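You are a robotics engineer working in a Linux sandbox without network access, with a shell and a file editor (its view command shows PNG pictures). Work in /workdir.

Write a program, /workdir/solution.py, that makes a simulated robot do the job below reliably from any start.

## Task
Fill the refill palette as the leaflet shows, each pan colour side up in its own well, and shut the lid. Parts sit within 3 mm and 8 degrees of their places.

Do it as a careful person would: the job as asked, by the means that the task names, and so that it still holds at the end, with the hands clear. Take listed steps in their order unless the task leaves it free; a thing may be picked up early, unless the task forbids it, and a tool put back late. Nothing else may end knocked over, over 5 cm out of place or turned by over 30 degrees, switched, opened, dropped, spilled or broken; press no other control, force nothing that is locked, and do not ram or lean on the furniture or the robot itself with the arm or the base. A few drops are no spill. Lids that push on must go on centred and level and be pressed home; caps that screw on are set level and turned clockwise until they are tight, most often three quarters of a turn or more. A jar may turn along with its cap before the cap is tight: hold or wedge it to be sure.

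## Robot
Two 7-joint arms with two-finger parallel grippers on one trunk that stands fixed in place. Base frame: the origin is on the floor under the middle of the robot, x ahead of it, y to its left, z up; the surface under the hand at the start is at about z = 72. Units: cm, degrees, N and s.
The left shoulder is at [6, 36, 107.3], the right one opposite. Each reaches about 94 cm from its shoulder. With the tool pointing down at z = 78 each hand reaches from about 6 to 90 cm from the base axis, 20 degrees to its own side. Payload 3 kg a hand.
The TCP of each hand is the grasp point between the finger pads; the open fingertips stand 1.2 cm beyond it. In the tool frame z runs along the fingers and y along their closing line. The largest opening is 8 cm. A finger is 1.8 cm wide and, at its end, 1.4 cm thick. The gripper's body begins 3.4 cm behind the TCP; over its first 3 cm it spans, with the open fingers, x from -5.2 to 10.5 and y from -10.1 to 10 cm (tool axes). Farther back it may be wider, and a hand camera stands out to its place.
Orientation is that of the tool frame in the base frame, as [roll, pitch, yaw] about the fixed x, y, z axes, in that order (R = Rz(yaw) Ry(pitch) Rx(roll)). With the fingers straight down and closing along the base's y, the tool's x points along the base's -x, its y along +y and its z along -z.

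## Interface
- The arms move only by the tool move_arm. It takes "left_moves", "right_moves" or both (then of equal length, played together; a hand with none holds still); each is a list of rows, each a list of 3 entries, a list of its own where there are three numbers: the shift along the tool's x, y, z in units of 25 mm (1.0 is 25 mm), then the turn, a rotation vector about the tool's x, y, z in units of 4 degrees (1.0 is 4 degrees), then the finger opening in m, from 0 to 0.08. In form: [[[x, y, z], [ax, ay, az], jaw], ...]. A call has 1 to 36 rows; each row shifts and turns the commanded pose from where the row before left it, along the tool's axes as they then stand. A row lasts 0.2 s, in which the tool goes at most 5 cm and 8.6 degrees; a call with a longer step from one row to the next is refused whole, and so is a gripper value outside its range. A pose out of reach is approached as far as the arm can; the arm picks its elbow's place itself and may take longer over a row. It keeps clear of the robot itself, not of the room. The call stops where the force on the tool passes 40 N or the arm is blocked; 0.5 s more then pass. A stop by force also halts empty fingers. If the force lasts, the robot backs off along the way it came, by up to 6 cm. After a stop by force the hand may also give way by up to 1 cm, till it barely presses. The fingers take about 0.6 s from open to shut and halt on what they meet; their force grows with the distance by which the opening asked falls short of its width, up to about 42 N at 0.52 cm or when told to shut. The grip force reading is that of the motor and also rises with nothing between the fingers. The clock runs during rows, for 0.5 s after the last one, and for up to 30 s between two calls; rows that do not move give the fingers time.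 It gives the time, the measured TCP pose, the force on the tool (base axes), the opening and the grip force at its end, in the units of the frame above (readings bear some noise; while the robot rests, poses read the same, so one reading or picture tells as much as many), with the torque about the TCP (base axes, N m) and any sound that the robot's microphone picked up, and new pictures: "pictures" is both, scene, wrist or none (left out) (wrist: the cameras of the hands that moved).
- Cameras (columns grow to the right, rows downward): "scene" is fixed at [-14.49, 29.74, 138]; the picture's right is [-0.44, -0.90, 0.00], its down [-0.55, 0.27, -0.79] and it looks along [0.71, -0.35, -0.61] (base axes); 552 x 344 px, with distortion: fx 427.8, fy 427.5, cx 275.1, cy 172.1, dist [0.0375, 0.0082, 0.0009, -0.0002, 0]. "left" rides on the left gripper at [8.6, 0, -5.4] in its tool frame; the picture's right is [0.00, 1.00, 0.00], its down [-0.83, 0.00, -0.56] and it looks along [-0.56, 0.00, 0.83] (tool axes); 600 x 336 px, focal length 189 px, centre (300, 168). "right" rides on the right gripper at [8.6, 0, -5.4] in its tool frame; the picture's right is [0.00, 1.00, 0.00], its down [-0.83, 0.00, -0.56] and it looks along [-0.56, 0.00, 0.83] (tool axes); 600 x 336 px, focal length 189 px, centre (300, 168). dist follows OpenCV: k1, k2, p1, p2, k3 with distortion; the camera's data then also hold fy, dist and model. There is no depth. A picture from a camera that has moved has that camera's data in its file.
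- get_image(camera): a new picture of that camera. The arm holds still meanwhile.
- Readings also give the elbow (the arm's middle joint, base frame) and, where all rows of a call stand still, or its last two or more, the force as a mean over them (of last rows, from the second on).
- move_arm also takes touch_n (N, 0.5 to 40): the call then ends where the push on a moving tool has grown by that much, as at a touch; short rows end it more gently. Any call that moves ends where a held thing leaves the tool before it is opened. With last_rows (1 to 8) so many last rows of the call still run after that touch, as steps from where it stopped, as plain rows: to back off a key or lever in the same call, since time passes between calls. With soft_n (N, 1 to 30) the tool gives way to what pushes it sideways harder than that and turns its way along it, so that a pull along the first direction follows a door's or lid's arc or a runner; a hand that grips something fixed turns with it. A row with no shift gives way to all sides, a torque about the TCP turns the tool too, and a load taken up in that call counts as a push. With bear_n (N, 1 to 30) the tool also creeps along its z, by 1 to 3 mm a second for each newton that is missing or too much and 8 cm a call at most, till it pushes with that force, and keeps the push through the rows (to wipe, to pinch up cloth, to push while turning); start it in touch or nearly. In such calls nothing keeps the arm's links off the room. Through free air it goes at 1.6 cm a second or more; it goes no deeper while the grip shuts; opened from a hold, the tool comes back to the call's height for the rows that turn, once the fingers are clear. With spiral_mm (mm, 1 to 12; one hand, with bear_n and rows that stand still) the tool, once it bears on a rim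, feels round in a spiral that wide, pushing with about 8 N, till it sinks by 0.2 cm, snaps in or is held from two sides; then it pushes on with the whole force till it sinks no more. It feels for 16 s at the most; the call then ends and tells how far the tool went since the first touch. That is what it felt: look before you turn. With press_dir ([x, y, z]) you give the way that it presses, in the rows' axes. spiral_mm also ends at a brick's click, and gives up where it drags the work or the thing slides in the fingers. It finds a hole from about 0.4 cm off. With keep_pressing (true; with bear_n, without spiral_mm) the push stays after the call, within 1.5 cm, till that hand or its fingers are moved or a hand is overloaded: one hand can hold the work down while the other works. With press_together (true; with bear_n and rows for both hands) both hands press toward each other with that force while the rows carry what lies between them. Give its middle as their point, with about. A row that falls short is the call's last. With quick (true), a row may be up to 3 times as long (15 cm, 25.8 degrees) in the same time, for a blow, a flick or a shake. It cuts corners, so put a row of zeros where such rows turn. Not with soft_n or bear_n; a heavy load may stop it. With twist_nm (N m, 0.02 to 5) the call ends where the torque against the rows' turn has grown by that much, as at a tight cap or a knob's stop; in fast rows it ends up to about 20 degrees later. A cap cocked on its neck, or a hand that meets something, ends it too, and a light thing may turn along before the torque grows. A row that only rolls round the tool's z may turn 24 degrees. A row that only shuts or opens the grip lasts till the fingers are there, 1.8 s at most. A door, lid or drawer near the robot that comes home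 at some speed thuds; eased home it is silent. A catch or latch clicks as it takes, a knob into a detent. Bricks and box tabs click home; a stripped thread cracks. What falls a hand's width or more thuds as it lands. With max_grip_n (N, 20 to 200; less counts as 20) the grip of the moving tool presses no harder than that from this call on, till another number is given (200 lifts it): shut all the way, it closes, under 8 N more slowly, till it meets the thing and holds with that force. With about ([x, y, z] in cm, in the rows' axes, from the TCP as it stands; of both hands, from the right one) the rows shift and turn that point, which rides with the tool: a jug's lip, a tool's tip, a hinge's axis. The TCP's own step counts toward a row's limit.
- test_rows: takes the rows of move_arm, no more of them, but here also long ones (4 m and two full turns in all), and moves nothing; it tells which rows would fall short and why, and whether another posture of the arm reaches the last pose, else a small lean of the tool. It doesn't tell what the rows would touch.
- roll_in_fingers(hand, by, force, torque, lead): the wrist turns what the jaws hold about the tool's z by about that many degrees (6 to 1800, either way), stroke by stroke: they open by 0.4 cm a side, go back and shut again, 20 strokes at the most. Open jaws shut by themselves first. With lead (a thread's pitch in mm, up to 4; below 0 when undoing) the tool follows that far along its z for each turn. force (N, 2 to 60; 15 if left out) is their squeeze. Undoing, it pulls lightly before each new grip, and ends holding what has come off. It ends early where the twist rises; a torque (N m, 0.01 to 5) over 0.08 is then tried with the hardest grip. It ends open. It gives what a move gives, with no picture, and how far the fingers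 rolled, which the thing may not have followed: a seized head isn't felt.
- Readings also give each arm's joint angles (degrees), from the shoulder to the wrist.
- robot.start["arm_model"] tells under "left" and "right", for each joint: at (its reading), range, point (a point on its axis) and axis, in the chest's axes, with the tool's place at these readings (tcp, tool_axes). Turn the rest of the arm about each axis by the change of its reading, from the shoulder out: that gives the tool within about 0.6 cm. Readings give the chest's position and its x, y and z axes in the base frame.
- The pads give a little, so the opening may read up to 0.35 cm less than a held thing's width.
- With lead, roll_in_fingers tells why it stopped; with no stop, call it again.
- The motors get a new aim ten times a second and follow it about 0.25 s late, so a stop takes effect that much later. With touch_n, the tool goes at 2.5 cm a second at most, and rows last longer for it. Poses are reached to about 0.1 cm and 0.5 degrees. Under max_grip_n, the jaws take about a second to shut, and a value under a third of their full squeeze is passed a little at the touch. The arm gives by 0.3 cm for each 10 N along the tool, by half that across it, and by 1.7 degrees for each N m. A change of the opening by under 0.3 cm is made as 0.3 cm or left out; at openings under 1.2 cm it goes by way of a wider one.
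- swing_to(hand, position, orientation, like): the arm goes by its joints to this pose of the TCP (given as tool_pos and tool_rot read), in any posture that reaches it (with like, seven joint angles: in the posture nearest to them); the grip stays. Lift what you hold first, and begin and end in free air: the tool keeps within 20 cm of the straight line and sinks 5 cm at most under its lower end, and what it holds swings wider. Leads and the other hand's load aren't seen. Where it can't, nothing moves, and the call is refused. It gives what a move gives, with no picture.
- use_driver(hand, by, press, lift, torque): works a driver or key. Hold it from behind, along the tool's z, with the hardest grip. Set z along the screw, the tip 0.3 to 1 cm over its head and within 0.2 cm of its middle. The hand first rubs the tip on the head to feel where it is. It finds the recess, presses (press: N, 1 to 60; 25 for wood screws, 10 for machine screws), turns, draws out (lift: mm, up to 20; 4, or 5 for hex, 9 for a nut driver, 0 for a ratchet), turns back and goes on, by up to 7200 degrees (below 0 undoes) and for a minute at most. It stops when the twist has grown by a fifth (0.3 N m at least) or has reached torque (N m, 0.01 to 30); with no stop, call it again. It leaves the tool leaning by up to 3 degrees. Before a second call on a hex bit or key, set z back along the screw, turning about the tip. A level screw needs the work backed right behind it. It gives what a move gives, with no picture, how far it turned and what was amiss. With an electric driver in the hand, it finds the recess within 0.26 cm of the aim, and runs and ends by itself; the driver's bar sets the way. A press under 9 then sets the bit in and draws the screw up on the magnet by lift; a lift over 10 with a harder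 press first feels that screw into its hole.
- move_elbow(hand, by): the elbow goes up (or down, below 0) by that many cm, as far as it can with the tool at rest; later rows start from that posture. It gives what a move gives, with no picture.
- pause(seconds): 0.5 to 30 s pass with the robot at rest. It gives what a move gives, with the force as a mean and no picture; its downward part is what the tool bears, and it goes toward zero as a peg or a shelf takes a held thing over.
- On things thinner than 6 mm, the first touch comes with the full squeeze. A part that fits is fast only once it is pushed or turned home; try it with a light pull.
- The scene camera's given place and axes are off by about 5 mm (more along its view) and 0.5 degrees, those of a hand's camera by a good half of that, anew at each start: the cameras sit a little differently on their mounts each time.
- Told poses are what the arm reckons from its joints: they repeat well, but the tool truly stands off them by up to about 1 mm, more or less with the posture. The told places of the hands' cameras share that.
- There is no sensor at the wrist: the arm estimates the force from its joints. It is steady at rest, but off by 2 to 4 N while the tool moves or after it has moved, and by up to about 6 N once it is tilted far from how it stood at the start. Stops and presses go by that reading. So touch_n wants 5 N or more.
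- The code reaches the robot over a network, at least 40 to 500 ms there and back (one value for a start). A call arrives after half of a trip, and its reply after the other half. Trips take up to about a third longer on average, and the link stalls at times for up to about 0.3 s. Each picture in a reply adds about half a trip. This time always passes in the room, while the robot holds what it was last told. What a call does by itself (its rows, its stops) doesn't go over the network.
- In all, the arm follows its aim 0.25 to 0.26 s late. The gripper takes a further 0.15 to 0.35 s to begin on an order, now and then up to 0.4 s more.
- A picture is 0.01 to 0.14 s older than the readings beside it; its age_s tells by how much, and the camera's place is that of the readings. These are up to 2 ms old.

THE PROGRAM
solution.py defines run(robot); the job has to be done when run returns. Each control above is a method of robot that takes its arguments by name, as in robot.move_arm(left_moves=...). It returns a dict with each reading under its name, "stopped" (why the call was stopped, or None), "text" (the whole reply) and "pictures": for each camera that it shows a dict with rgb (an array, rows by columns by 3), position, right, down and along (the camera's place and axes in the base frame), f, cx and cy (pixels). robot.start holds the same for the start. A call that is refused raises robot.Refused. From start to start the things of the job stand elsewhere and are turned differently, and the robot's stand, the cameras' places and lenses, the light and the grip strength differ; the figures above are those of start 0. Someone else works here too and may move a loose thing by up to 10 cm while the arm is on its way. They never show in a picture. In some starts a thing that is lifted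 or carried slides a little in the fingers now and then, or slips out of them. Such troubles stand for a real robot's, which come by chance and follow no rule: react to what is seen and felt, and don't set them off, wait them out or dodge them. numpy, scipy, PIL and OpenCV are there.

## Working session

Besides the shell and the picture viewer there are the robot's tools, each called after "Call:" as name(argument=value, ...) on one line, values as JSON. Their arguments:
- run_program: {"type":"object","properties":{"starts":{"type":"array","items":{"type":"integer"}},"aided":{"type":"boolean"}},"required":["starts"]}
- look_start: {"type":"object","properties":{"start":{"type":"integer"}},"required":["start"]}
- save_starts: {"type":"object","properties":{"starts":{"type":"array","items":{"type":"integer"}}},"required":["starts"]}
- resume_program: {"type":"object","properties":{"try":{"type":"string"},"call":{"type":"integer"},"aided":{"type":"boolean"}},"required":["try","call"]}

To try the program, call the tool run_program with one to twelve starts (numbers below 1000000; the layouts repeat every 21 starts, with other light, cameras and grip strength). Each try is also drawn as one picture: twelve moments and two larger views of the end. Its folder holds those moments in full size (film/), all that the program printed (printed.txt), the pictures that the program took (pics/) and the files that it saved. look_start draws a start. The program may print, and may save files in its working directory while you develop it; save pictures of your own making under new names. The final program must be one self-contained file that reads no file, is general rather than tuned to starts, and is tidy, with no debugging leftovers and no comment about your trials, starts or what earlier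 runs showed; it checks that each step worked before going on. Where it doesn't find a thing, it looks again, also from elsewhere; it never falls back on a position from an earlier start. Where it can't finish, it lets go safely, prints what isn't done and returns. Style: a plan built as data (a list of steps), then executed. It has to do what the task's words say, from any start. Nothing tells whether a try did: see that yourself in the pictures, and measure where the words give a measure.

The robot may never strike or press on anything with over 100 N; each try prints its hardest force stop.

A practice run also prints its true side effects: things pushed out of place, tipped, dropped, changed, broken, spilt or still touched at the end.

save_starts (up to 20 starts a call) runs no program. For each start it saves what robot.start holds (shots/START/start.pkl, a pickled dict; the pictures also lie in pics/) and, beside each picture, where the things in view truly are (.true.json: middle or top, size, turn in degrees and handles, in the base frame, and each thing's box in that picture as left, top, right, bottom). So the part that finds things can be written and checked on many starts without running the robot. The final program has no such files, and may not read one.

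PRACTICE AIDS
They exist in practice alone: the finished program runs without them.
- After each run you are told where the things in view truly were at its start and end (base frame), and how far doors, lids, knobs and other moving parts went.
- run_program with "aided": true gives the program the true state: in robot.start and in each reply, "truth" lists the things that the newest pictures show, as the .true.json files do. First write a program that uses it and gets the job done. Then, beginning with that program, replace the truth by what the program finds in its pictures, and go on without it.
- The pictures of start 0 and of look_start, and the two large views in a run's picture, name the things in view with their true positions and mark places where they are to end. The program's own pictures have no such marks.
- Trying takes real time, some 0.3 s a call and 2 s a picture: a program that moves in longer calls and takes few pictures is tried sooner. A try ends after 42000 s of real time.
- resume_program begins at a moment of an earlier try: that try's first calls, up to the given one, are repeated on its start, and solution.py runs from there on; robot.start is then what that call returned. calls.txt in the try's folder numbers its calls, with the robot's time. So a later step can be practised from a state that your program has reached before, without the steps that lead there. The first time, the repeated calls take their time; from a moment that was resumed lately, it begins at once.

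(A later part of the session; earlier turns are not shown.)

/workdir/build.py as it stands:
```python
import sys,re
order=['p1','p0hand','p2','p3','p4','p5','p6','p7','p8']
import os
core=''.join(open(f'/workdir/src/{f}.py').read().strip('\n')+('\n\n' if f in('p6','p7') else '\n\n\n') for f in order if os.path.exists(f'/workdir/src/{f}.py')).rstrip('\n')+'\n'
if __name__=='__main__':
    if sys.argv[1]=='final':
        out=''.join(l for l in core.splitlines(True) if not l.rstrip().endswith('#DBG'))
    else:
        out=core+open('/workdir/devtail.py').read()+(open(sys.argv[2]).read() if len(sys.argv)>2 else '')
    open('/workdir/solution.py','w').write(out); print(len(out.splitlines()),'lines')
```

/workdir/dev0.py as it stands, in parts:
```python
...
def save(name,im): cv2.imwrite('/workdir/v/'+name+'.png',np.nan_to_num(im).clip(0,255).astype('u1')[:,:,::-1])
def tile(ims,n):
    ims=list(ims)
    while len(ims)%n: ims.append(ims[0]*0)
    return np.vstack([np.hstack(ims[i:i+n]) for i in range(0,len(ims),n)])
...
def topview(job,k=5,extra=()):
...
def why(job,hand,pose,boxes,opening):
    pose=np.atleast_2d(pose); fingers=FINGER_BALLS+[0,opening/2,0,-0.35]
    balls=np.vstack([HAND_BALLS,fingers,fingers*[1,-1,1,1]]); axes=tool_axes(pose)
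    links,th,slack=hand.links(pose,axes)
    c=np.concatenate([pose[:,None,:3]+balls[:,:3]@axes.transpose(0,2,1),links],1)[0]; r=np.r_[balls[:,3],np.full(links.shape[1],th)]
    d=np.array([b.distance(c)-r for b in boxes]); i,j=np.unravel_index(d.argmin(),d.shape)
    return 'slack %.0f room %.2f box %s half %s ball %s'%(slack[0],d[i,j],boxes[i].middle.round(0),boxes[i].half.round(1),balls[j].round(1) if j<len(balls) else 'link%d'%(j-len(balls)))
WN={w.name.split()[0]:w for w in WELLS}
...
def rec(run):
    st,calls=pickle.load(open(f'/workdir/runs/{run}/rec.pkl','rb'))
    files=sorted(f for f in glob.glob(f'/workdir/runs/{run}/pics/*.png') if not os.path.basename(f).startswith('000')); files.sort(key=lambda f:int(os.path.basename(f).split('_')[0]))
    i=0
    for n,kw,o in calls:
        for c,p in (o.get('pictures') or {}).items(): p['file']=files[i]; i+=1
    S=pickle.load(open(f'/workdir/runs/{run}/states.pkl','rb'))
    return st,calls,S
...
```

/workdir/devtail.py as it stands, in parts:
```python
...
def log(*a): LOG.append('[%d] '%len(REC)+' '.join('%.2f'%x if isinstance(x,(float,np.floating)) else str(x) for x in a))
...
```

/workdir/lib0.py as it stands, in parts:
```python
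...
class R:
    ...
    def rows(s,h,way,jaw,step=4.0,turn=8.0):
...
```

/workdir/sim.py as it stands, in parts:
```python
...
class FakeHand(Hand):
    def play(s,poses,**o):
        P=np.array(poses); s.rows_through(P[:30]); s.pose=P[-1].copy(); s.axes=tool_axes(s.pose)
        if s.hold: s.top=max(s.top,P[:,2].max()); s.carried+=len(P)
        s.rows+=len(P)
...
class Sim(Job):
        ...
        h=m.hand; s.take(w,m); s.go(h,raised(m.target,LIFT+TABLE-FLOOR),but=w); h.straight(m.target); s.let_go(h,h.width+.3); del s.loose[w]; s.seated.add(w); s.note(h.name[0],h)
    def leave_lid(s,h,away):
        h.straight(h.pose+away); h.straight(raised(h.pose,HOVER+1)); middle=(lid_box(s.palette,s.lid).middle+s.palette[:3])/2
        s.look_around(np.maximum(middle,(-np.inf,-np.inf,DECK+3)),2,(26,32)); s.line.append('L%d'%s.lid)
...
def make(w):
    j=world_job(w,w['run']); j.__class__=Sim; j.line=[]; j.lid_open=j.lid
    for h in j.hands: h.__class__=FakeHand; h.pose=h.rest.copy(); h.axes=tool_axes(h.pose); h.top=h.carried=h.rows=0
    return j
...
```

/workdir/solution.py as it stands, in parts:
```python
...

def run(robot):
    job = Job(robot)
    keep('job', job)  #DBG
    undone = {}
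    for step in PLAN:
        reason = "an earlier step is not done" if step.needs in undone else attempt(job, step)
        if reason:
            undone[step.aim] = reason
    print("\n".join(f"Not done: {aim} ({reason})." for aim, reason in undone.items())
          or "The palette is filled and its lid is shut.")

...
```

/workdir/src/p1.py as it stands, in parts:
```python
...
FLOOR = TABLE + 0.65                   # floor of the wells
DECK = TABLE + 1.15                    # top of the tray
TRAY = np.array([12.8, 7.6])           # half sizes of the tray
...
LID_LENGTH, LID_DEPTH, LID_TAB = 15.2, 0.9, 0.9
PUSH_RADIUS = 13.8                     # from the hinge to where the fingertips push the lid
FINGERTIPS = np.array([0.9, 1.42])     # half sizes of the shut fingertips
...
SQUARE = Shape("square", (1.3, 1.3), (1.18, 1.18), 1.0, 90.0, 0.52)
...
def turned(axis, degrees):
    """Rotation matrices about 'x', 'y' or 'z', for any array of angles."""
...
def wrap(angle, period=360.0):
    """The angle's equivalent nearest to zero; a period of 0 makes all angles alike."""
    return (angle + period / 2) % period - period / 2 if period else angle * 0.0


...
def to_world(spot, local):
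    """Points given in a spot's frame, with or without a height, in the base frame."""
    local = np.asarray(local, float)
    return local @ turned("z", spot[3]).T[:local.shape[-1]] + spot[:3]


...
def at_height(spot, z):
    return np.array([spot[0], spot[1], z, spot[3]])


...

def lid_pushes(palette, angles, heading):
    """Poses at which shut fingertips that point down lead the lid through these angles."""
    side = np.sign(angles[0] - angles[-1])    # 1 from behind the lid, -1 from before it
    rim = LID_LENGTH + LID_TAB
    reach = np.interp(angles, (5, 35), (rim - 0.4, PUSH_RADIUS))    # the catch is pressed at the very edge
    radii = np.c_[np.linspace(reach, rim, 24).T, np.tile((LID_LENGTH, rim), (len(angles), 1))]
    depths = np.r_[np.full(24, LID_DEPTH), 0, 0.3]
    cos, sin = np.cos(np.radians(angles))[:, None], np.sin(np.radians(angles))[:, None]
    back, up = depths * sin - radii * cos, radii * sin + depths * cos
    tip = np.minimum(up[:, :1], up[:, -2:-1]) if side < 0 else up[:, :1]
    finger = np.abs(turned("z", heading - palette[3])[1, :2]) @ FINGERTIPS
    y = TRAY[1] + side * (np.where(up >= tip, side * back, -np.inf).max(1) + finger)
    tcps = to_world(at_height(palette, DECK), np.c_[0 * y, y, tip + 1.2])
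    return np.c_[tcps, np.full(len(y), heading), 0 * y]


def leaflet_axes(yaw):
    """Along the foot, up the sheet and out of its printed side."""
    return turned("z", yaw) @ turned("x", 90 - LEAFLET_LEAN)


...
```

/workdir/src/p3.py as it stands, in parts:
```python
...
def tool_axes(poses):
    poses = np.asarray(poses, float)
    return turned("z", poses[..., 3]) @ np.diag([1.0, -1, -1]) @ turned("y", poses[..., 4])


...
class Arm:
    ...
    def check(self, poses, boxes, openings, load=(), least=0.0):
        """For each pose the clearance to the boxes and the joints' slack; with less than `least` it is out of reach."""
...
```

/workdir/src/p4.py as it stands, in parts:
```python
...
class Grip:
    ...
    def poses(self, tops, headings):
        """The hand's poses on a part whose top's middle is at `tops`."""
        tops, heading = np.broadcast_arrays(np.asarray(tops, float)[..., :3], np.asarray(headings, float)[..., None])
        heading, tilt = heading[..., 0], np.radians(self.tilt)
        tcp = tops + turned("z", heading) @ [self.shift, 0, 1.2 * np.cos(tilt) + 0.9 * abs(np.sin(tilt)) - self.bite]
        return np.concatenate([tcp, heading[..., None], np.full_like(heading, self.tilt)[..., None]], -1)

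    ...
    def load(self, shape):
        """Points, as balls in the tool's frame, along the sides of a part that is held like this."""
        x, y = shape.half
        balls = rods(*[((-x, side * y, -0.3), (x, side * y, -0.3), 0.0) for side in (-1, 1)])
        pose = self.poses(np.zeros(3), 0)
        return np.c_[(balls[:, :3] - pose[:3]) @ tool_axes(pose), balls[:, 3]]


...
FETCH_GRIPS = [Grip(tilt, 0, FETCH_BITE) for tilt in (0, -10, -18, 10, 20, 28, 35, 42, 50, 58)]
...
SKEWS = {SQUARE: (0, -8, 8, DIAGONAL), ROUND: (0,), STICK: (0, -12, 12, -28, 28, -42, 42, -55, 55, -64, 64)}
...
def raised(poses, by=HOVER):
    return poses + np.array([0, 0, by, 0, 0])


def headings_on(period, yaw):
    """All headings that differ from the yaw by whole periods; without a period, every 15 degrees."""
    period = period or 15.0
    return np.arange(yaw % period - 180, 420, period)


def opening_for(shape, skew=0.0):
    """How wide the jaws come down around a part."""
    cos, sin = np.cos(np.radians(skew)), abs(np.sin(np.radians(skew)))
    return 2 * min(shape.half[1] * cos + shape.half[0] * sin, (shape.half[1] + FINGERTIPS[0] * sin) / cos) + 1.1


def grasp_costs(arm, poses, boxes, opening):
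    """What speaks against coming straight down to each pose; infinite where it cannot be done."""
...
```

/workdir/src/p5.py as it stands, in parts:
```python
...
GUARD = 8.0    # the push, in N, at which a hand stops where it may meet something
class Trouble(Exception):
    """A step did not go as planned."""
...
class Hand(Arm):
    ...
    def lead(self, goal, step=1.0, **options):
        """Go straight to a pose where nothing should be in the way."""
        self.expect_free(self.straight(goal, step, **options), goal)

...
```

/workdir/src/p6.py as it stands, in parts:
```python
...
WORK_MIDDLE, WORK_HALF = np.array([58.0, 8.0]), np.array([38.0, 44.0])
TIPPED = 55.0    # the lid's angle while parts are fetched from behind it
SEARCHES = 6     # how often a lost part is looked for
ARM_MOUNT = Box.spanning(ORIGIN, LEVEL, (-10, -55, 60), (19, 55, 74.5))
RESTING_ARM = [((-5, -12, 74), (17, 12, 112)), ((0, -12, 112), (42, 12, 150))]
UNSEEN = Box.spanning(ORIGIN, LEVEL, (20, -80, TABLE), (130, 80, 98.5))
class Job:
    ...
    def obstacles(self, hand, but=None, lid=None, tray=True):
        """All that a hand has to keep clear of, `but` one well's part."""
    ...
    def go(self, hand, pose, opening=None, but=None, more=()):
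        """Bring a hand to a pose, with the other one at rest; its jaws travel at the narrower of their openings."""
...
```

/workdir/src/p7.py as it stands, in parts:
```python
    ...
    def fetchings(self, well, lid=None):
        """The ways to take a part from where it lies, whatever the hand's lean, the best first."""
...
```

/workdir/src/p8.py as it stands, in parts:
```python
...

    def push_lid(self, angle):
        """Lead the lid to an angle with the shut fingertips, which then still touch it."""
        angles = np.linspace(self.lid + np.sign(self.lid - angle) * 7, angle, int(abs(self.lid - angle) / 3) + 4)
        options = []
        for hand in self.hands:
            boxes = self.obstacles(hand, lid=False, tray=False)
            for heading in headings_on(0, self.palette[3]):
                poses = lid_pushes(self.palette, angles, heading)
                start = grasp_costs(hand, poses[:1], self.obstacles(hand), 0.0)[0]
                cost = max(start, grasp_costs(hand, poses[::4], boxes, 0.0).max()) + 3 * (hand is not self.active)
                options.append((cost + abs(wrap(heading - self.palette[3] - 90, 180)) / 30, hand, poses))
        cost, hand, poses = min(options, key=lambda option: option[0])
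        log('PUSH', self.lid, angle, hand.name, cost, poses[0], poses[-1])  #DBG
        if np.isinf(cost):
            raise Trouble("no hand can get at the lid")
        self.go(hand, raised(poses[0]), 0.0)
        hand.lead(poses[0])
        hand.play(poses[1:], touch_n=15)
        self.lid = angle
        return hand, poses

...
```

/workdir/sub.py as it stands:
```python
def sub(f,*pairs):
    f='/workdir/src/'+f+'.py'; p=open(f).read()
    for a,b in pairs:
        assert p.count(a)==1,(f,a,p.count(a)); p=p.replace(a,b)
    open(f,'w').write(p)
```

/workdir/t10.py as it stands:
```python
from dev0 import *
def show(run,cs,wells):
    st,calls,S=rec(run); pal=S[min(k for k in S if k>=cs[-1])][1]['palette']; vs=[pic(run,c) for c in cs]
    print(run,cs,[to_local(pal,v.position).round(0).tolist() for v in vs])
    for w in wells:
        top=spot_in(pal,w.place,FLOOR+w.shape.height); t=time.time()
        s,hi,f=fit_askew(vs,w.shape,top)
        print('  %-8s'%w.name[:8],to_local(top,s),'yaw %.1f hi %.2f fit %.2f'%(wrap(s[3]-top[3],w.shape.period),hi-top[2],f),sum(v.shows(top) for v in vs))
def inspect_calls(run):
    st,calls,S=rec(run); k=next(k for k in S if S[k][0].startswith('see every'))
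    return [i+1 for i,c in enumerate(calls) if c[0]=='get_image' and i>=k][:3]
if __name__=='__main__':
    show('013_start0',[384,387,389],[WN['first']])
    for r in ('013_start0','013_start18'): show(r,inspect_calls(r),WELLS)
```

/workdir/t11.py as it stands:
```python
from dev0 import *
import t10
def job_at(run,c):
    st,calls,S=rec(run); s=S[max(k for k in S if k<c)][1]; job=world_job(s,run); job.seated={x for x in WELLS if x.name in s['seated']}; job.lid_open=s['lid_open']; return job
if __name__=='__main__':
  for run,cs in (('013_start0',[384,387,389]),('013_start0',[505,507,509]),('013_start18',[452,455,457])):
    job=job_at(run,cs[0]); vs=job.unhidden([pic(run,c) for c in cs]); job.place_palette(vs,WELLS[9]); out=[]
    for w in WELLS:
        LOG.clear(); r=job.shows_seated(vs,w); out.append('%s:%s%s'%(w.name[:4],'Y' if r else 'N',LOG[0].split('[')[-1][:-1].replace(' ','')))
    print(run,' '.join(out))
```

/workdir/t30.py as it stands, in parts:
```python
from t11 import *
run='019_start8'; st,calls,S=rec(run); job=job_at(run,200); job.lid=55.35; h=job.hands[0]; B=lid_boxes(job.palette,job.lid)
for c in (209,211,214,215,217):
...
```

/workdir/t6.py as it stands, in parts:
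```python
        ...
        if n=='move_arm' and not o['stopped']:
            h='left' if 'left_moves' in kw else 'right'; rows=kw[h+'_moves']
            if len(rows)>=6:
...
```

View /workdir/v/a.png

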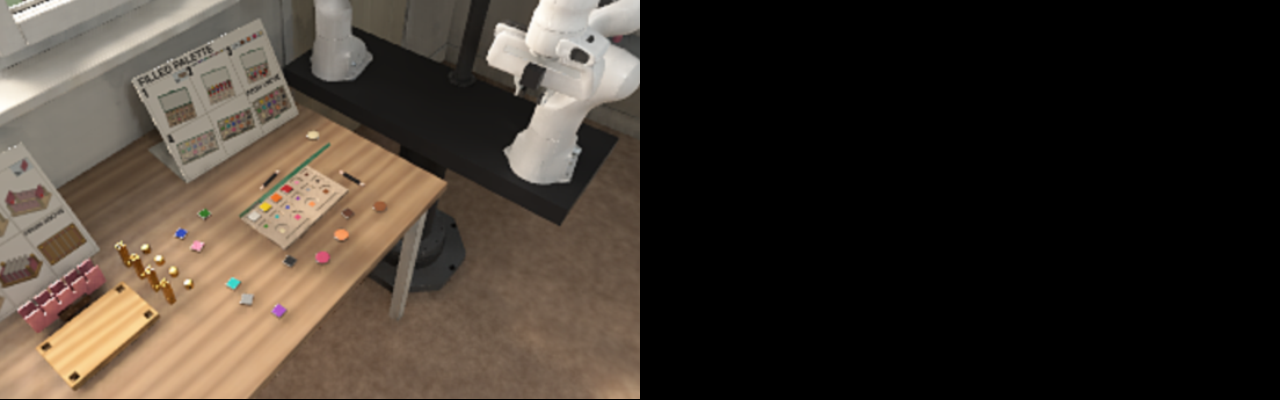

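```bash
cd /workdir && cp solution.py sol_keep.py && sed -n '213,216p' runs/019_start8/calls.txt | cut -c1-120; python - <<'E'
from dev0 import *
st,calls,S=rec('019_start8'); out=[]
for c in range(214,220):
    n,kw,o=calls[c-1]; rows=kw['left_moves']
    for i in range(0,len(rows),8): out.append({**kw,'left_moves':rows[i:i+8]})
open('solution.py','w').write('CALLS='+repr(out)+'''
def run(robot):
    for kw in CALLS:
        r=robot.move_arm(pictures='scene',**kw); print(r['left_tool_pos'],r['left_tool_rot'],r['left_joint angles'])
''')
E
```

```text
213 522.1 s get_image
214 524.1 s move_arm
215 525.8 s move_arm
216 529.0 s move_arm
```

Call:
resume_program(try="019_start8", call=213, aided=true)

```text
start 8: the program ran to its end; ended at 551 s after 11 calls; force stops 0; side effects: rp stick1 is still touched; picture: runs/020_start8/film.png
truly, at the start (base frame, cm): refill palette middle [57.9, -6.0, 72.6], turned 180.0 degrees; white eyeshadow pan middle [86.0, -8.7, 72.5], turned -8.0 degrees; yellow eyeshadow pan middle [77.5, 1.0, 72.5], turned -57.0 degrees; orange eyeshadow pan middle [78.6, 16.5, 72.5], turned -120.0 degrees; red eyeshadow pan middle [50.3, 7.4, 72.5], turned -158.0 degrees; pink eyeshadow pan middle [76.6, -13.7, 72.5], turned 21.0 degrees; brown eyeshadow pan middle [72.6, -20.5, 72.5], turned 82.0 degrees; green eyeshadow pan middle [59.4, -22.8, 72.5], turned -128.0 degrees; teal eyeshadow pan middle [85.8, -1.0, 72.5], turned -170.0 degrees; blue eyeshadow pan middle [83.9, -21.7, 72.5], turned 16.0 degrees; purple eyeshadow pan middle [84.3, 11.9, 72.5], turned -88.0 degrees; grey eyeshadow pan middle [86.7, 4.3, 72.5], turned -58.0 degrees; black eyeshadow pan middle [72.8, 4.8, 72.5], turned 98.0 degrees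; highlighter pan middle [34.5, -20.4, 72.5], turned 87.0 degrees; rose blush pan middle [66.9, 10.1, 72.5], turned 33.0 degrees; peach blush pan middle [58.6, 9.3, 72.5], turned 80.0 degrees
truly, at the end (base frame, cm): refill palette middle [58.3, -6.0, 72.6], turned -180.0 degrees; white eyeshadow pan middle [68.6, -11.1, 73.1], turned 0.0 degrees; yellow eyeshadow pan middle [64.5, -11.1, 73.2], turned -89.0 degrees; orange eyeshadow pan middle [60.4, -11.2, 73.1], turned -91.0 degrees; red eyeshadow pan middle [56.3, -11.2, 73.1], turned -90.0 degrees; pink eyeshadow pan middle [83.9, -15.6, 72.5], turned 20.0 degrees; brown eyeshadow pan middle [52.1, 6.2, 72.5], turned 80.0 degrees; green eyeshadow pan middle [75.9, -22.0, 72.5], turned -90.0 degrees; teal eyeshadow pan middle [85.8, -1.0, 72.5], turned -170.0 degrees; blue eyeshadow pan middle [83.9, -21.7, 72.5], turned 16.0 degrees; purple eyeshadow pan middle [84.3, 11.9, 72.5], turned -88.0 degrees; grey eyeshadow pan middle [86.7, 4.3, 72.5], turned -58.0 degrees; black eyeshadow pan middle [72.8, 4.8, 72.5], turned 98.0 degrees; highlighter pan middle [34.5, -20.4, 72.5], turned 87.0 degrees; rose blush pan middle [66.9, 10.1, 72.5], turned 33.0 degrees; peach blush pan middle [58.6, 9.3, 72.5], turned 80.0 degrees
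[56.05, -17.56, 74.68] [179.7, -28.3, 62.7] [52.8, 69.6, 0.1, 55.1, -27.4, 70.3, -51.7]
[56.04, -17.63, 73.69] [179.8, -27.8, 62.6] [52.6, 71.0, 0.3, 54.0, -27.1, 69.8, -51.9]
[55.98, -17.59, 73.59] [179.9, -28.0, 62.5] [52.7, 71.1, 0.3, 54.0, -27.2, 69.9, -51.9]
[56.11, -17.7, 76.48] [-179.6, -27.9, 62.2] [52.5, 67.8, 0.6, 55.7, -27.0, 71.6, -52.8]
[50.61, -18.0, 76.36] [179.8, -27.7, 50.4] [54.9, 56.5, 1.6, 77.5, -33.2, 58.8, -53.1]
[41.54, -18.59, 76.4] [179.9, -27.7, 30.4] [59.1, 46.3, 3.1, 97.5, -43.8, 46.2, -54.6]
[37.01, -6.59, 76.39] [180.0, -27.8, 30.1] [60.4, 31.9, -2.3, 125.1, -52.9, 34.1, -44.2]
[41.45, 2.46, 76.32] [179.9, -27.9, 15.4] [56.3, 28.0, -12.6, 134.7, -78.5, 18.7, -43.1]
[47.49, 8.51, 76.41] [-179.9, -28.1, 15.0] [51.7, 29.7, -19.6, 132.9, -86.9, 12.0, -44.0]
[66.55, 10.81, 76.46] [-179.7, -28.3, 31.4] [31.0, 43.5, -8.0, 106.4, -52.2, 23.3, -75.2]
[76.03, 11.94, 76.39] [-180.0, -28.3, 40.0] [24.4, 55.0, -3.5, 84.1, -41.5, 34.5, -83.7]
```

```bash
cd /workdir; cp sol_keep.py solution.py; ls runs/020_start8/pics | tr '\n' ' '; python - <<'E'
from dev0 import *
fs=sorted(glob.glob('runs/020_start8/pics/*scene.png'))
ims=[np.array(Image.open(f).convert('RGB')) for f in fs][-11:]
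print(ims[0].shape)
save('a',tile([cv2.resize(i,None,fx=.7,fy=.7) for i in ims],4))
E
```

```text
252_left.json 252_left.png 253_scene.json 253_scene.png 254_scene.json 254_scene.png 255_scene.json 255_scene.png 256_scene.json 256_scene.png 257_scene.json 257_scene.png 258_scene.json 258_scene.png 259_scene.json 259_scene.png 260_scene.json 260_scene.png 261_scene.json 261_scene.png 262_scene.json 262_scene.png 263_scene.json 263_scene.png (344, 552, 3)
```

View /workdir/v/a.png

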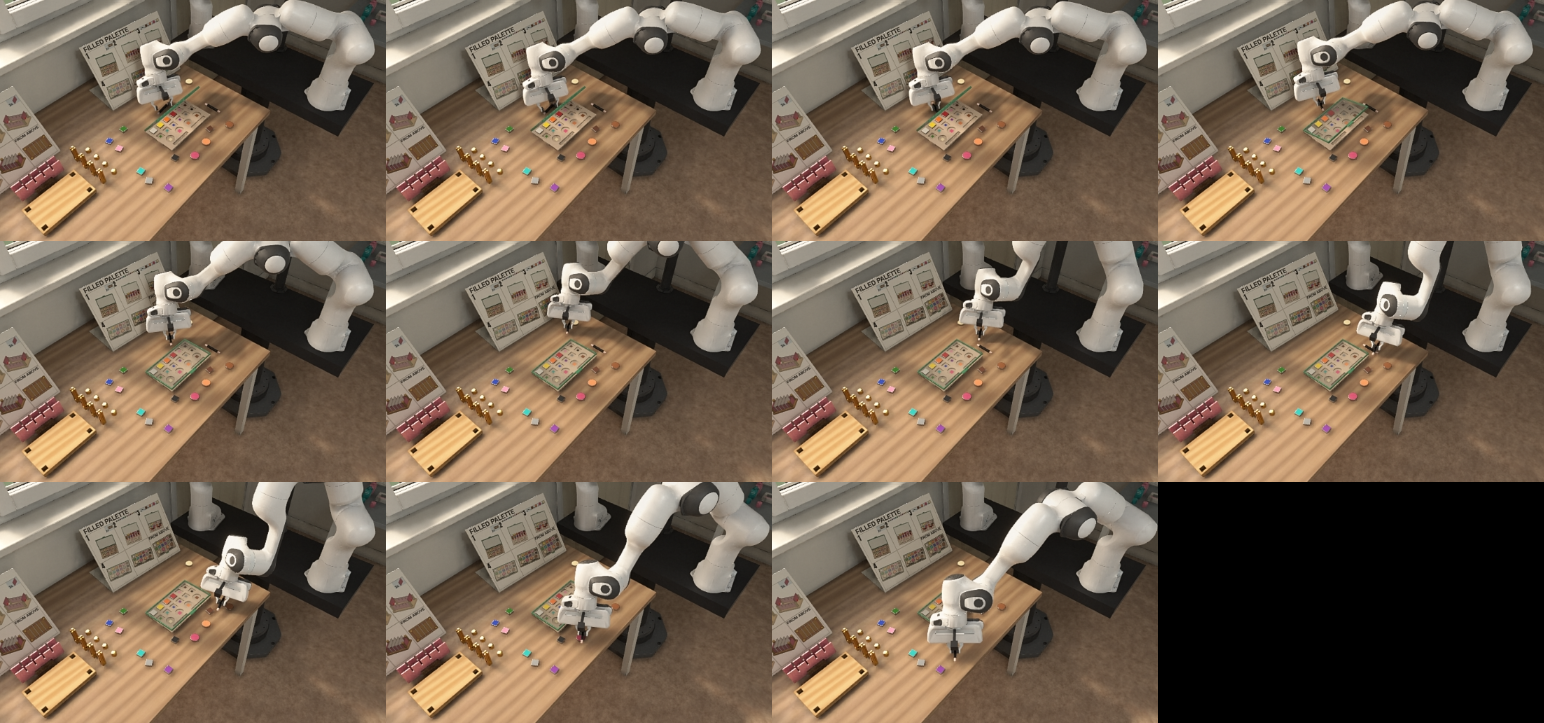

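```bash
cd /workdir && W=170 ./lg 019_start14 305 322 "palette \[|SLIP|seated|FOUND|candidate|down|standing" | head -16; cat > t31.py <<'E'
from t11 import *
run='019_start14'; j=job_at(run,231); w=WN['pink']
st,calls,S=rec(run)
print([(c,t['centre'],t['yaw']) for c in (48,61,110,121,133,141,176,229,290,305,313,322) for t in (calls[c-1][2].get('truth') or []) if 'palette' in t['name']])
for h in j.hands:
    R=[]
    for g in FETCH_GRIPS:
        for sk in SKEWS[SQUARE]:
            for p in g.poses(j.loose[w],headings_on(90,j.loose[w][3]+sk)):
                r,s=h.check(p,j.obstacles(h,w),opening_for(SQUARE,sk),least=-12)
                if s[0]>-12: R.append((r[0],g.tilt,sk,p))
    for r,t,sk,p in sorted(R,key=lambda r:-r[0])[:5]: print(h.name,t,sk,p,why(j,h,p,j.obstacles(h,w),opening_for(SQUARE,sk)))
im=np.array(Image.open(f'runs/{run}/film/00_0s.png').convert('RGB')); t=topview(j,5)
save('a',np.hstack([t,cv2.resize(im,(880,550))]))
E
python t31.py
```

```text
[309] palette [63.2 6.8 72.65 229.89] [-0.01 0.02 0. -0.01] 11 13 False 0.32
[313] SLIP purple pan [62.63 4.43 75.29 139.9 -0.6] stopped in row 1 (left hand): the held thing left the tool 659.10
[322] standing [61.43 2.63 74.6 60.] 0.18
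[322] seated finds purple pan [(0.14, 0.06)]
[322] seated? purple pan [-0.68 0.08 -0.18] 0.34 0.27 3 False
[322] candidate False [63.68 5.18 73.65 50.] 0.57 0.08 0.07 [63.6 5.26 73.6 49.11] 73.70 0.67
[322] candidate False [63.53 5.18 74.15 50.] 0.54 0.08 0.07 [63.61 5.25 73.6 49.21] 73.70 0.67
[322] candidate False [63.53 5.33 73. 50.] 0.52 0.14 0.05 [63.6 5.26 73.6 49.09] 73.70 0.67
[322] candidate False [63.83 5.18 74.65 60.] 0.41 0.08 0.09 [63.61 5.26 73.6 49.17] 73.69 0.66
[322] candidate True [60.83 2.33 73. 50.] 0.41 0.25 0.30 [60.86 2.44 73.09 49.68] 73.16 0.31
[322] candidate True [61.13 2.18 73.65 50.] 0.40 0.25 0.29 [60.87 2.44 73.1 49.38] 73.18 0.31
[322] candidate True [64.28 -0.22 74.15 50.] 0.32 0.25 0.85 [63.86 -0. 73.26 48.17] 73.34 0.24
[322] candidate True [62.63 1.43 74.65 40.] 0.31 0.25 0.40 [62.04 1.46 75.77 48.9] 76.12 0.20
[322] FOUND purple pan [63.6 5.26 73.6 49.11] 73.70 False
[(48, [62.9, 6.4, 72.6], -130.0), (61, [62.9, 6.4, 72.6], -130.0), (110, [62.9, 6.4, 72.6], -130.0), (121, [62.9, 6.4, 72.6], -130.0), (133, [62.9, 6.4, 72.6], -130.0), (141, [62.9, 6.4, 72.6], -130.0), (176, [62.8, 6.4, 72.6], -130.0), (229, [63.0, 6.6, 72.6], -130.0), (290, [63.1, 6.7, 72.6], -130.0), (305, [63.2, 6.8, 72.6], -130.0), (313, [63.7, 7.3, 72.6], -130.0), (322, [63.9, 7.6, 72.6], -130.0)]
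left 20 -8 [ 88.6   16.4   73.72 -38.    20.  ] slack -12 room 0.78 box [79.  9. 80.] half [0.2 7.6 0.4] ball [-1.2  9.3 -6.8  1. ]
left -18 -8 [ 88.6  16.4  73.7 142.  -18. ] slack -9 room 0.78 box [79.  9. 80.] half [0.2 7.6 0.4] ball [ 1.2 -9.3 -6.8  1. ]
left -18 45 [ 88.6  16.4  73.7 195.  -18. ] slack -10 room 0.70 box [79.  9. 80.] half [0.2 7.6 0.4] ball [ 9.4 -0.4 -6.3  1.9]
left -18 0 [ 88.6  16.4  73.7 150.  -18. ] slack -7 room 0.37 box [79.  9. 80.] half [0.2 7.6 0.4] ball [ 1.2 -9.3 -8.6  1. ]
left 50 -8 [ 88.6   16.4   73.74 322.    50.  ] slack 6 room 0.33 box [68. 31. 72.] half [1.3 1.3 0.5] ball link2
```

View /workdir/v/a.png

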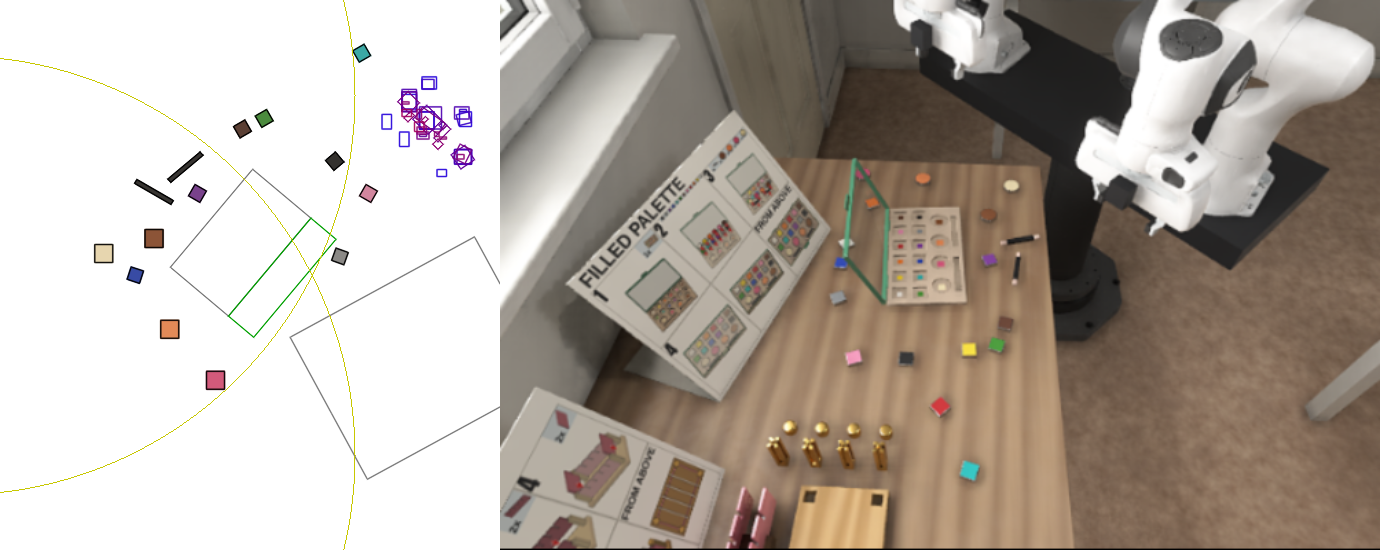

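```bash
cd /workdir && cat > t32.py <<'E'
from t11 import *
run='019_start14'; j=job_at(run,231)
for n in ('pink','grey'):
    w=WN[n]
    for lid in (112,95,80,68,55,40,20,0):
        F=j.fetchings(w,lid); print(n,lid,len(F),[(m.hand.name[0],m.grip.tilt,m.skew,round(m.source[3]),round(m.cost,1)) for m in F[:3]])
    for h in j.hands:
      R=[]
      for g in FETCH_GRIPS:
        for sk in SKEWS[SQUARE]:
            for p in g.poses(j.loose[w],headings_on(90,j.loose[w][3]+sk)):
                r,s=h.check(p,j.obstacles(h,w,55),opening_for(SQUARE,sk))
                if s[0]>0: R.append((r[0],g.tilt,sk,p))
      for r,t,sk,p in sorted(R,key=lambda r:-r[0])[:4]: print('  ',h.name,t,sk,p[3],why(j,h,p,j.obstacles(h,w,55),opening_for(SQUARE,sk)))
E
python t32.py;  W=200 ./lg 019_start14 303 313 | grep -v "fit sq"
```

```text
pink 112 0 []
pink 95 0 []
pink 80 2 [('l', 35, 8, -22, 14.6), ('l', 28, 8, -22, 17.1)]
pink 68 0 []
pink 55 0 []
pink 40 1 [('l', 28, 45, 15, 14.3)]
pink 20 5 [('l', 28, 8, -22, 8.7), ('l', 35, 45, 15, 9.8), ('l', 28, 45, 15, 10.8)]
pink 0 6 [('l', 28, 8, -22, 8.7), ('l', 35, 45, 15, 9.8), ('l', 42, 45, 15, 10.6)]
   left 28 8 -22.0 slack 5 room -2.28 box [63.  7. 86.] half [12.8  0.2  0.4] ball link18
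   left 50 -8 322.0 slack 6 room -2.31 box [63.  7. 86.] half [12.8  0.2  0.4] ball link18
   left 58 -8 322.0 slack 14 room -2.52 box [63.  7. 86.] half [12.8  0.2  0.4] ball link19
   left 28 45 15.0 slack 4 room -2.79 box [63.  7. 86.] half [12.8  0.2  0.4] ball link18
grey 112 0 []
grey 95 0 []
grey 80 0 []
grey 68 0 []
grey 55 0 []
grey 40 4 [('l', 20, 0, -20, 7.7), ('l', 20, 8, -12, 7.8), ('l', 20, -8, -28, 11.0)]
grey 20 13 [('l', 28, 0, -20, 4.7), ('l', 20, 0, -20, 5.2), ('l', 28, 8, -12, 6.1)]
grey 0 19 [('l', 28, 0, -20, 4.7), ('l', 20, 0, -20, 5.2), ('l', 28, 8, -12, 6.1)]
   left 28 45 25.0 slack 4 room 0.02 box [66.  4. 80.] half [12.8  7.6  0.1] ball [-1.2 -9.3 -4.3  1. ]
   left 35 45 25.0 slack 9 room -0.89 box [66.  4. 80.] half [12.8  7.6  0.1] ball link18
   left -18 8 168.0 slack 6 room -1.06 box [66.  4. 80.] half [12.8  7.6  0.1] ball [ 9.4  0.4 -6.3  1.9]
   left 20 8 -12.0 slack 10 room -1.41 box [63.  7. 86.] half [12.8  0.2  0.4] ball link20
   right 50 -8 62.0 slack 3 room -0.66 box [ 99. -17.  80.] half [21. 15. 10.] ball [ -4.4   4.4 -13.2   2.9]
   right 58 -8 62.0 slack 4 room -1.89 box [ 99. -17.  80.] half [21. 15. 10.] ball [ -4.4   4.4 -13.2   2.9]
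   right 35 45 385.0 slack 4 room -3.79 box [62.  7. 86.] half [1.7 0.4 0.3] ball link2
   right 58 8 348.0 slack 1 room -4.81 box [66.  4. 80.] half [12.8  7.6  0.1] ball link13
[304] play left 4 [54.5 16.43 74.81 153.9 -0.2] err [0.05 -0.05 0.03 -0.1 -0.2] 3.71 [-0.9, 0.1, -0.6] t 645.70 sw 2.84 ey 28.89 twist 6.56 
[305] play left 4 [54.44 16.52 73.8 153.9 -0.1] err [-0.01 0.04 0.02 -0.1 -0.1] 3.71 [-0.8, -0.7, -0.4] t 647.30 sw 2.80 ey 28.69 twist 6.82 
[306] jaws 0.00 2.51 18.00 None [54.47 16.5 73.83 153.9 0.3]
[306] held [0. -0.03 0.83 -89.9] [0.02 0.02 0.05 -0.1 0.3] None
[307] play left 3 [54.35 16.49 76.4 154.4 -0.1] err [-0.1 0.01 -0.08 0.4 -0.1] 2.56 [0.4, -0.5, -1.3] t 651.10 sw 2.87 ey 29.20 twist 6.15 
[307] way [[62.8, 4.4, 76.5, 139.9, 0.0]] ends [4. 1.75]
[308] play left 8 [62.78 4.41 76.51 139.9 -0.2] err [-0.03 -0.03 0.03 0. -0.2] 2.51 [-1.2, -0.6, 0.0] t 653.50 sw 6.58 ey 25.19 twist 7.08 
[309] held now [-0.08 0. 0.83 0.51] [-0.08 0. 0. 0.51]
[309] palette [63.2 6.8 72.65 229.89] [-0.01 0.02 0. -0.01] 11 13 False 0.32
[310] play left 2 [62.78 4.53 75.33 139.9 -0.1] err [0.05 0.01 0.05 0.01 0.1] 2.51 [-1.5, -0.8, -0.6] t 655.20 sw 6.27 ey 24.90 twist 7.21 
[311] play left 1 [62.71 4.4 75.33 139.9 -0.1] err [-0.02 -0.12 0.05 0.01 0.1] 2.51 [-1.4, -0.5, -0.3] t 656.40 sw 6.48 ey 24.90 twist 7.21 
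[312] play left 1 [62.76 4.6 75.24 139.9 -0.1] err [0.03 0.08 -0.04 0.01 0.1] 2.51 [-1.2, 0.2, 0.4] t 657.40 sw 6.57 ey 25.00 twist 7.31 
[313] SLIP purple pan [62.63 4.43 75.29 139.9 -0.6] stopped in row 1 (left hand): the held thing left the tool 659.10
[313] TROUBLE set the purple pan into its well the part slipped out
```

```bash
cd /workdir && cp -r src src_c7b && cat > e5.py <<'E'
from sub import sub
s=open('src/p1.py').read()
a=s.index('def lid_pushes'); b=s.index('def leaflet_axes')
s=s[:a]+'''def lid_pushes(palette, angles, heading, slant=0.0):
    """Poses at which shut fingertips lead the lid through these angles.

    They point down, but under the angle `slant` they lean along with the lid, so that they reach in under its tab.
    """
    side = np.sign(angles[0] - angles[-1])    # 1 from behind the lid, -1 from before it
    rim, lean = LID_LENGTH + LID_TAB, np.maximum(slant - angles, 0)
    reach = np.interp(angles + lean, (5, 35), (rim - 0.4, PUSH_RADIUS))    # the catch is pressed at the very edge
    radii = np.c_[np.linspace(reach, rim, 24).T, np.tile((LID_LENGTH, rim), (len(angles), 1))]
    depths = np.r_[np.full(24, LID_DEPTH), 0, 0.3]
    cos, sin = np.cos(np.radians(angles + lean))[:, None], np.sin(np.radians(angles + lean))[:, None]
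    back, up = depths * sin - radii * cos, radii * sin + depths * cos
    tip = up[:, :1]
    if side < 0:
        tip = np.minimum(tip, up[:, -2:-1])
        tip += (up[:, -1:] - 0.65 - tip) * np.interp(angles, (8, 30), (1, 0))[:, None]    # clear of the tray's edge
    finger = np.abs(turned("z", heading - palette[3])[1, :2]) @ FINGERTIPS
    y = side * (np.where(up >= tip, side * back, -np.inf).max(1) + finger)
    tcps = (turned("x", lean) @ np.c_[0 * y, y, tip + 1.2][..., None])[..., 0] + (0, TRAY[1], 0)
    return np.c_[to_world(at_height(palette, DECK), tcps), np.full(len(y), heading),
                 lean * np.sign(wrap(heading - palette[3]))]


'''+s[b:]
open('src/p1.py','w').write(s)
s=open('src/p8.py').read()
a=s.index('    def push_lid'); b=s.index('    def leave_lid')
s=s[:a]+'''    def lid_way(self, now, angle):
        """The cost, the hand and the poses of the best way to lead the lid from one angle to another."""
        yaw, first = self.palette[3], now + 7 * (angle < now)
        angles = np.linspace(first, angle, int(abs(first - angle) / 3) + 2)
        if now < min(angle, STEEP):
            ways = [((STEEP - slant) / 3, lid_pushes(self.palette, angles, heading, slant))
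                    for heading in headings_on(180, yaw + 90) for slant in (STEEP, STEEP - 7, STEEP - 14)]
        else:
            ways = [(abs(wrap(heading - yaw - 90, 180)) / 30, lid_pushes(self.palette, angles, heading))
                    for heading in headings_on(0, yaw)]
        if now < angle:
            before = np.r_[turned("z", yaw) @ (0, -1.8, 0), 0, 0]
            ways = [(cost, np.vstack([poses[0] + before, poses[0] + before / 2, poses])) for cost, poses in ways]
        options = []
        for hand in self.hands:
            at_first, later = self.obstacles(hand, lid=now), self.obstacles(hand, lid=False, tray=False)
            for cost, poses in ways:
                cost += max(grasp_costs(hand, poses[:1], at_first, 0.0)[0], grasp_costs(hand, poses[::3], later, 0.0).max())
                options.append((cost + 3 * (hand is not self.active), hand, poses))
        return min(options, key=lambda option: option[0])

    def push_lid(self, angle):
        """Lead the lid to an angle with the shut fingertips, which then still touch it."""
        cost, hand, poses = self.lid_way(self.lid, angle)
        log('PUSH', self.lid, angle, hand.name, cost, poses[0], poses[-1])  #DBG
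        if np.isinf(cost):
            raise Trouble("no hand can get at the lid")
        self.go(hand, raised(poses[0]), 0.0)
        hand.lead(poses[0], touch_n=GUARD)
        hand.play(poses[1:], touch_n=15)
        self.lid = angle
        return hand, poses

'''+s[b:]
open('src/p8.py','w').write(s)
sub('p6',('''TIPPED = 55.0    # the lid's angle while parts are fetched from behind it
''','''TIPPED = 55.0    # the lid's angle while parts are fetched from behind it
LOWERED = 16.0   # the same for parts that the hand has to reach over it for
STEEP = 48.0     # from this angle on, upright fingers can push the lid open
'''))
E
python e5.py; grep -n "def turned" -A4 src/p1.py; cat > t33.py <<'E'
from sim import *
W=pickle.load(open('v/worlds4.pkl','rb'))
for k,w in W.items():
    j=make(w); out=[]
    for now,to in ((112,16),(16,55),(3.3,55),(55,112)):
        c,h,p=j.lid_way(now,to); out.append('%s %4.1f h%4d t%3d'%(h.name[0],c,p[0,3],p[0,4]))
    print('%2d'%k,round(j.palette[3]),' | '.join(out))
p=lid_pushes(np.array([0,0,FLOOR,0]),np.array([3.3,8,16,30,48,55]),90,48); print(p)
tips=p[:,None,:3]+np.array([(.9,0,1.2),(-.9,0,1.2)])@tool_axes(p).transpose(0,2,1); print(tips[...,1:].reshape(-1,4))
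E
python t33.py
```

```text
85:def turned(axis, degrees):
86-    """Rotation matrices about 'x', 'y' or 'z', for any array of angles."""
87-    angle = np.radians(degrees)
88-    i = "xyz".index(axis)
89-    j, k = (i + 1) % 3, (i + 2) % 3
 0 106 l  3.0 h  16 t  0 | l  3.1 h  16 t-32 | l  7.7 h 196 t 30 | l  2.8 h  16 t  0
 1 177 l  3.0 h  86 t  0 | l  3.1 h  86 t-32 | r 10.7 h 266 t 30 | l  2.8 h  86 t  0
 2 180 r  6.0 h 270 t  0 | l  3.1 h  90 t-32 | r  7.9 h 270 t 44 | l  3.0 h  90 t  0
 3 249 l  3.0 h -20 t  0 | r  6.1 h 339 t 32 | r  9.1 h 339 t 37 | l  2.8 h -20 t  0
 4 274 l  3.0 h   4 t  0 | l  3.1 h   4 t 32 | l  5.5 h   4 t 44 | l  2.8 h   4 t  0
 5 190 r  6.0 h 279 t  0 | l  3.1 h  99 t-32 | r  6.6 h 279 t 44 | l  2.8 h  99 t  0
 6 33 l  3.0 h 123 t  0 | r  6.1 h 123 t 32 | r 14.9 h 123 t 30 | l  2.8 h 123 t  0
 7 320 l  3.0 h  50 t  0 | l  3.1 h  50 t 32 | l  5.8 h  50 t 37 | l  2.8 h  50 t  0
 8 179 l  3.3 h  89 t  0 | l  3.1 h  89 t-32 | r  8.9 h 269 t 37 | l  2.8 h  89 t  0
 9 176 l  3.0 h  86 t  0 | l  3.1 h  86 t-32 | r 12.0 h 266 t 30 | l  2.8 h  86 t  0
10 80 l  3.0 h  -9 t  0 | r  6.1 h 170 t 32 | r  8.8 h 170 t 44 | l  2.8 h  -9 t  0
11 180 l  3.0 h  90 t  0 | l  3.1 h  90 t-32 | l 11.7 h  90 t-30 | l  2.8 h  90 t  0
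12 190 l  3.0 h  99 t  0 | l  3.1 h  99 t-32 | r  9.7 h 279 t 44 | l  2.8 h  99 t  0
13 182 r  6.0 h 271 t  0 | l  3.1 h  91 t-32 | l  inf h -88 t 44 | l  2.8 h  91 t  0
14 230 r  6.0 h 139 t  0 | r  6.1 h 319 t 32 | r 12.6 h 319 t 44 | l  2.8 h 139 t  0
15 190 l  3.0 h 100 t  0 | l  4.0 h 100 t-32 | r  6.6 h 280 t 44 | l  2.8 h 100 t  0
16 178 r  6.0 h 267 t  0 | l  3.1 h  87 t-32 | r  6.6 h 267 t 44 | l  2.8 h  87 t  0
17 185 l  3.0 h  95 t  0 | l  3.1 h  95 t-32 | r  8.1 h 275 t 44 | l  2.8 h  95 t  0
18 177 r  7.1 h 116 t  0 | l  3.1 h  86 t-32 | r  9.1 h 266 t 37 | l  2.8 h  86 t  0
19 77 l  3.0 h -13 t  0 | r  8.2 h 167 t 32 | r 14.1 h 167 t 30 | l  2.8 h -13 t  0
[[ 0.   -9.48 74.13 90.   44.7 ]
 [ 0.   -9.34 75.53 90.   40.  ]
 [ 0.   -8.72 77.66 90.   32.  ]
 [ 0.   -7.02 81.08 90.   18.  ]
 [ 0.   -3.85 85.21 90.    0.  ]
 [ 0.   -2.29 86.17 90.    0.  ]]
[[-8.   73.91 -9.28 72.65]
 [-7.88 75.19 -9.26 74.03]
 [-7.32 77.12 -8.85 76.17]
 [-5.79 80.22 -7.5  79.66]
 [-2.95 84.01 -4.75 84.01]
 [-1.39 84.97 -3.19 84.97]]
```

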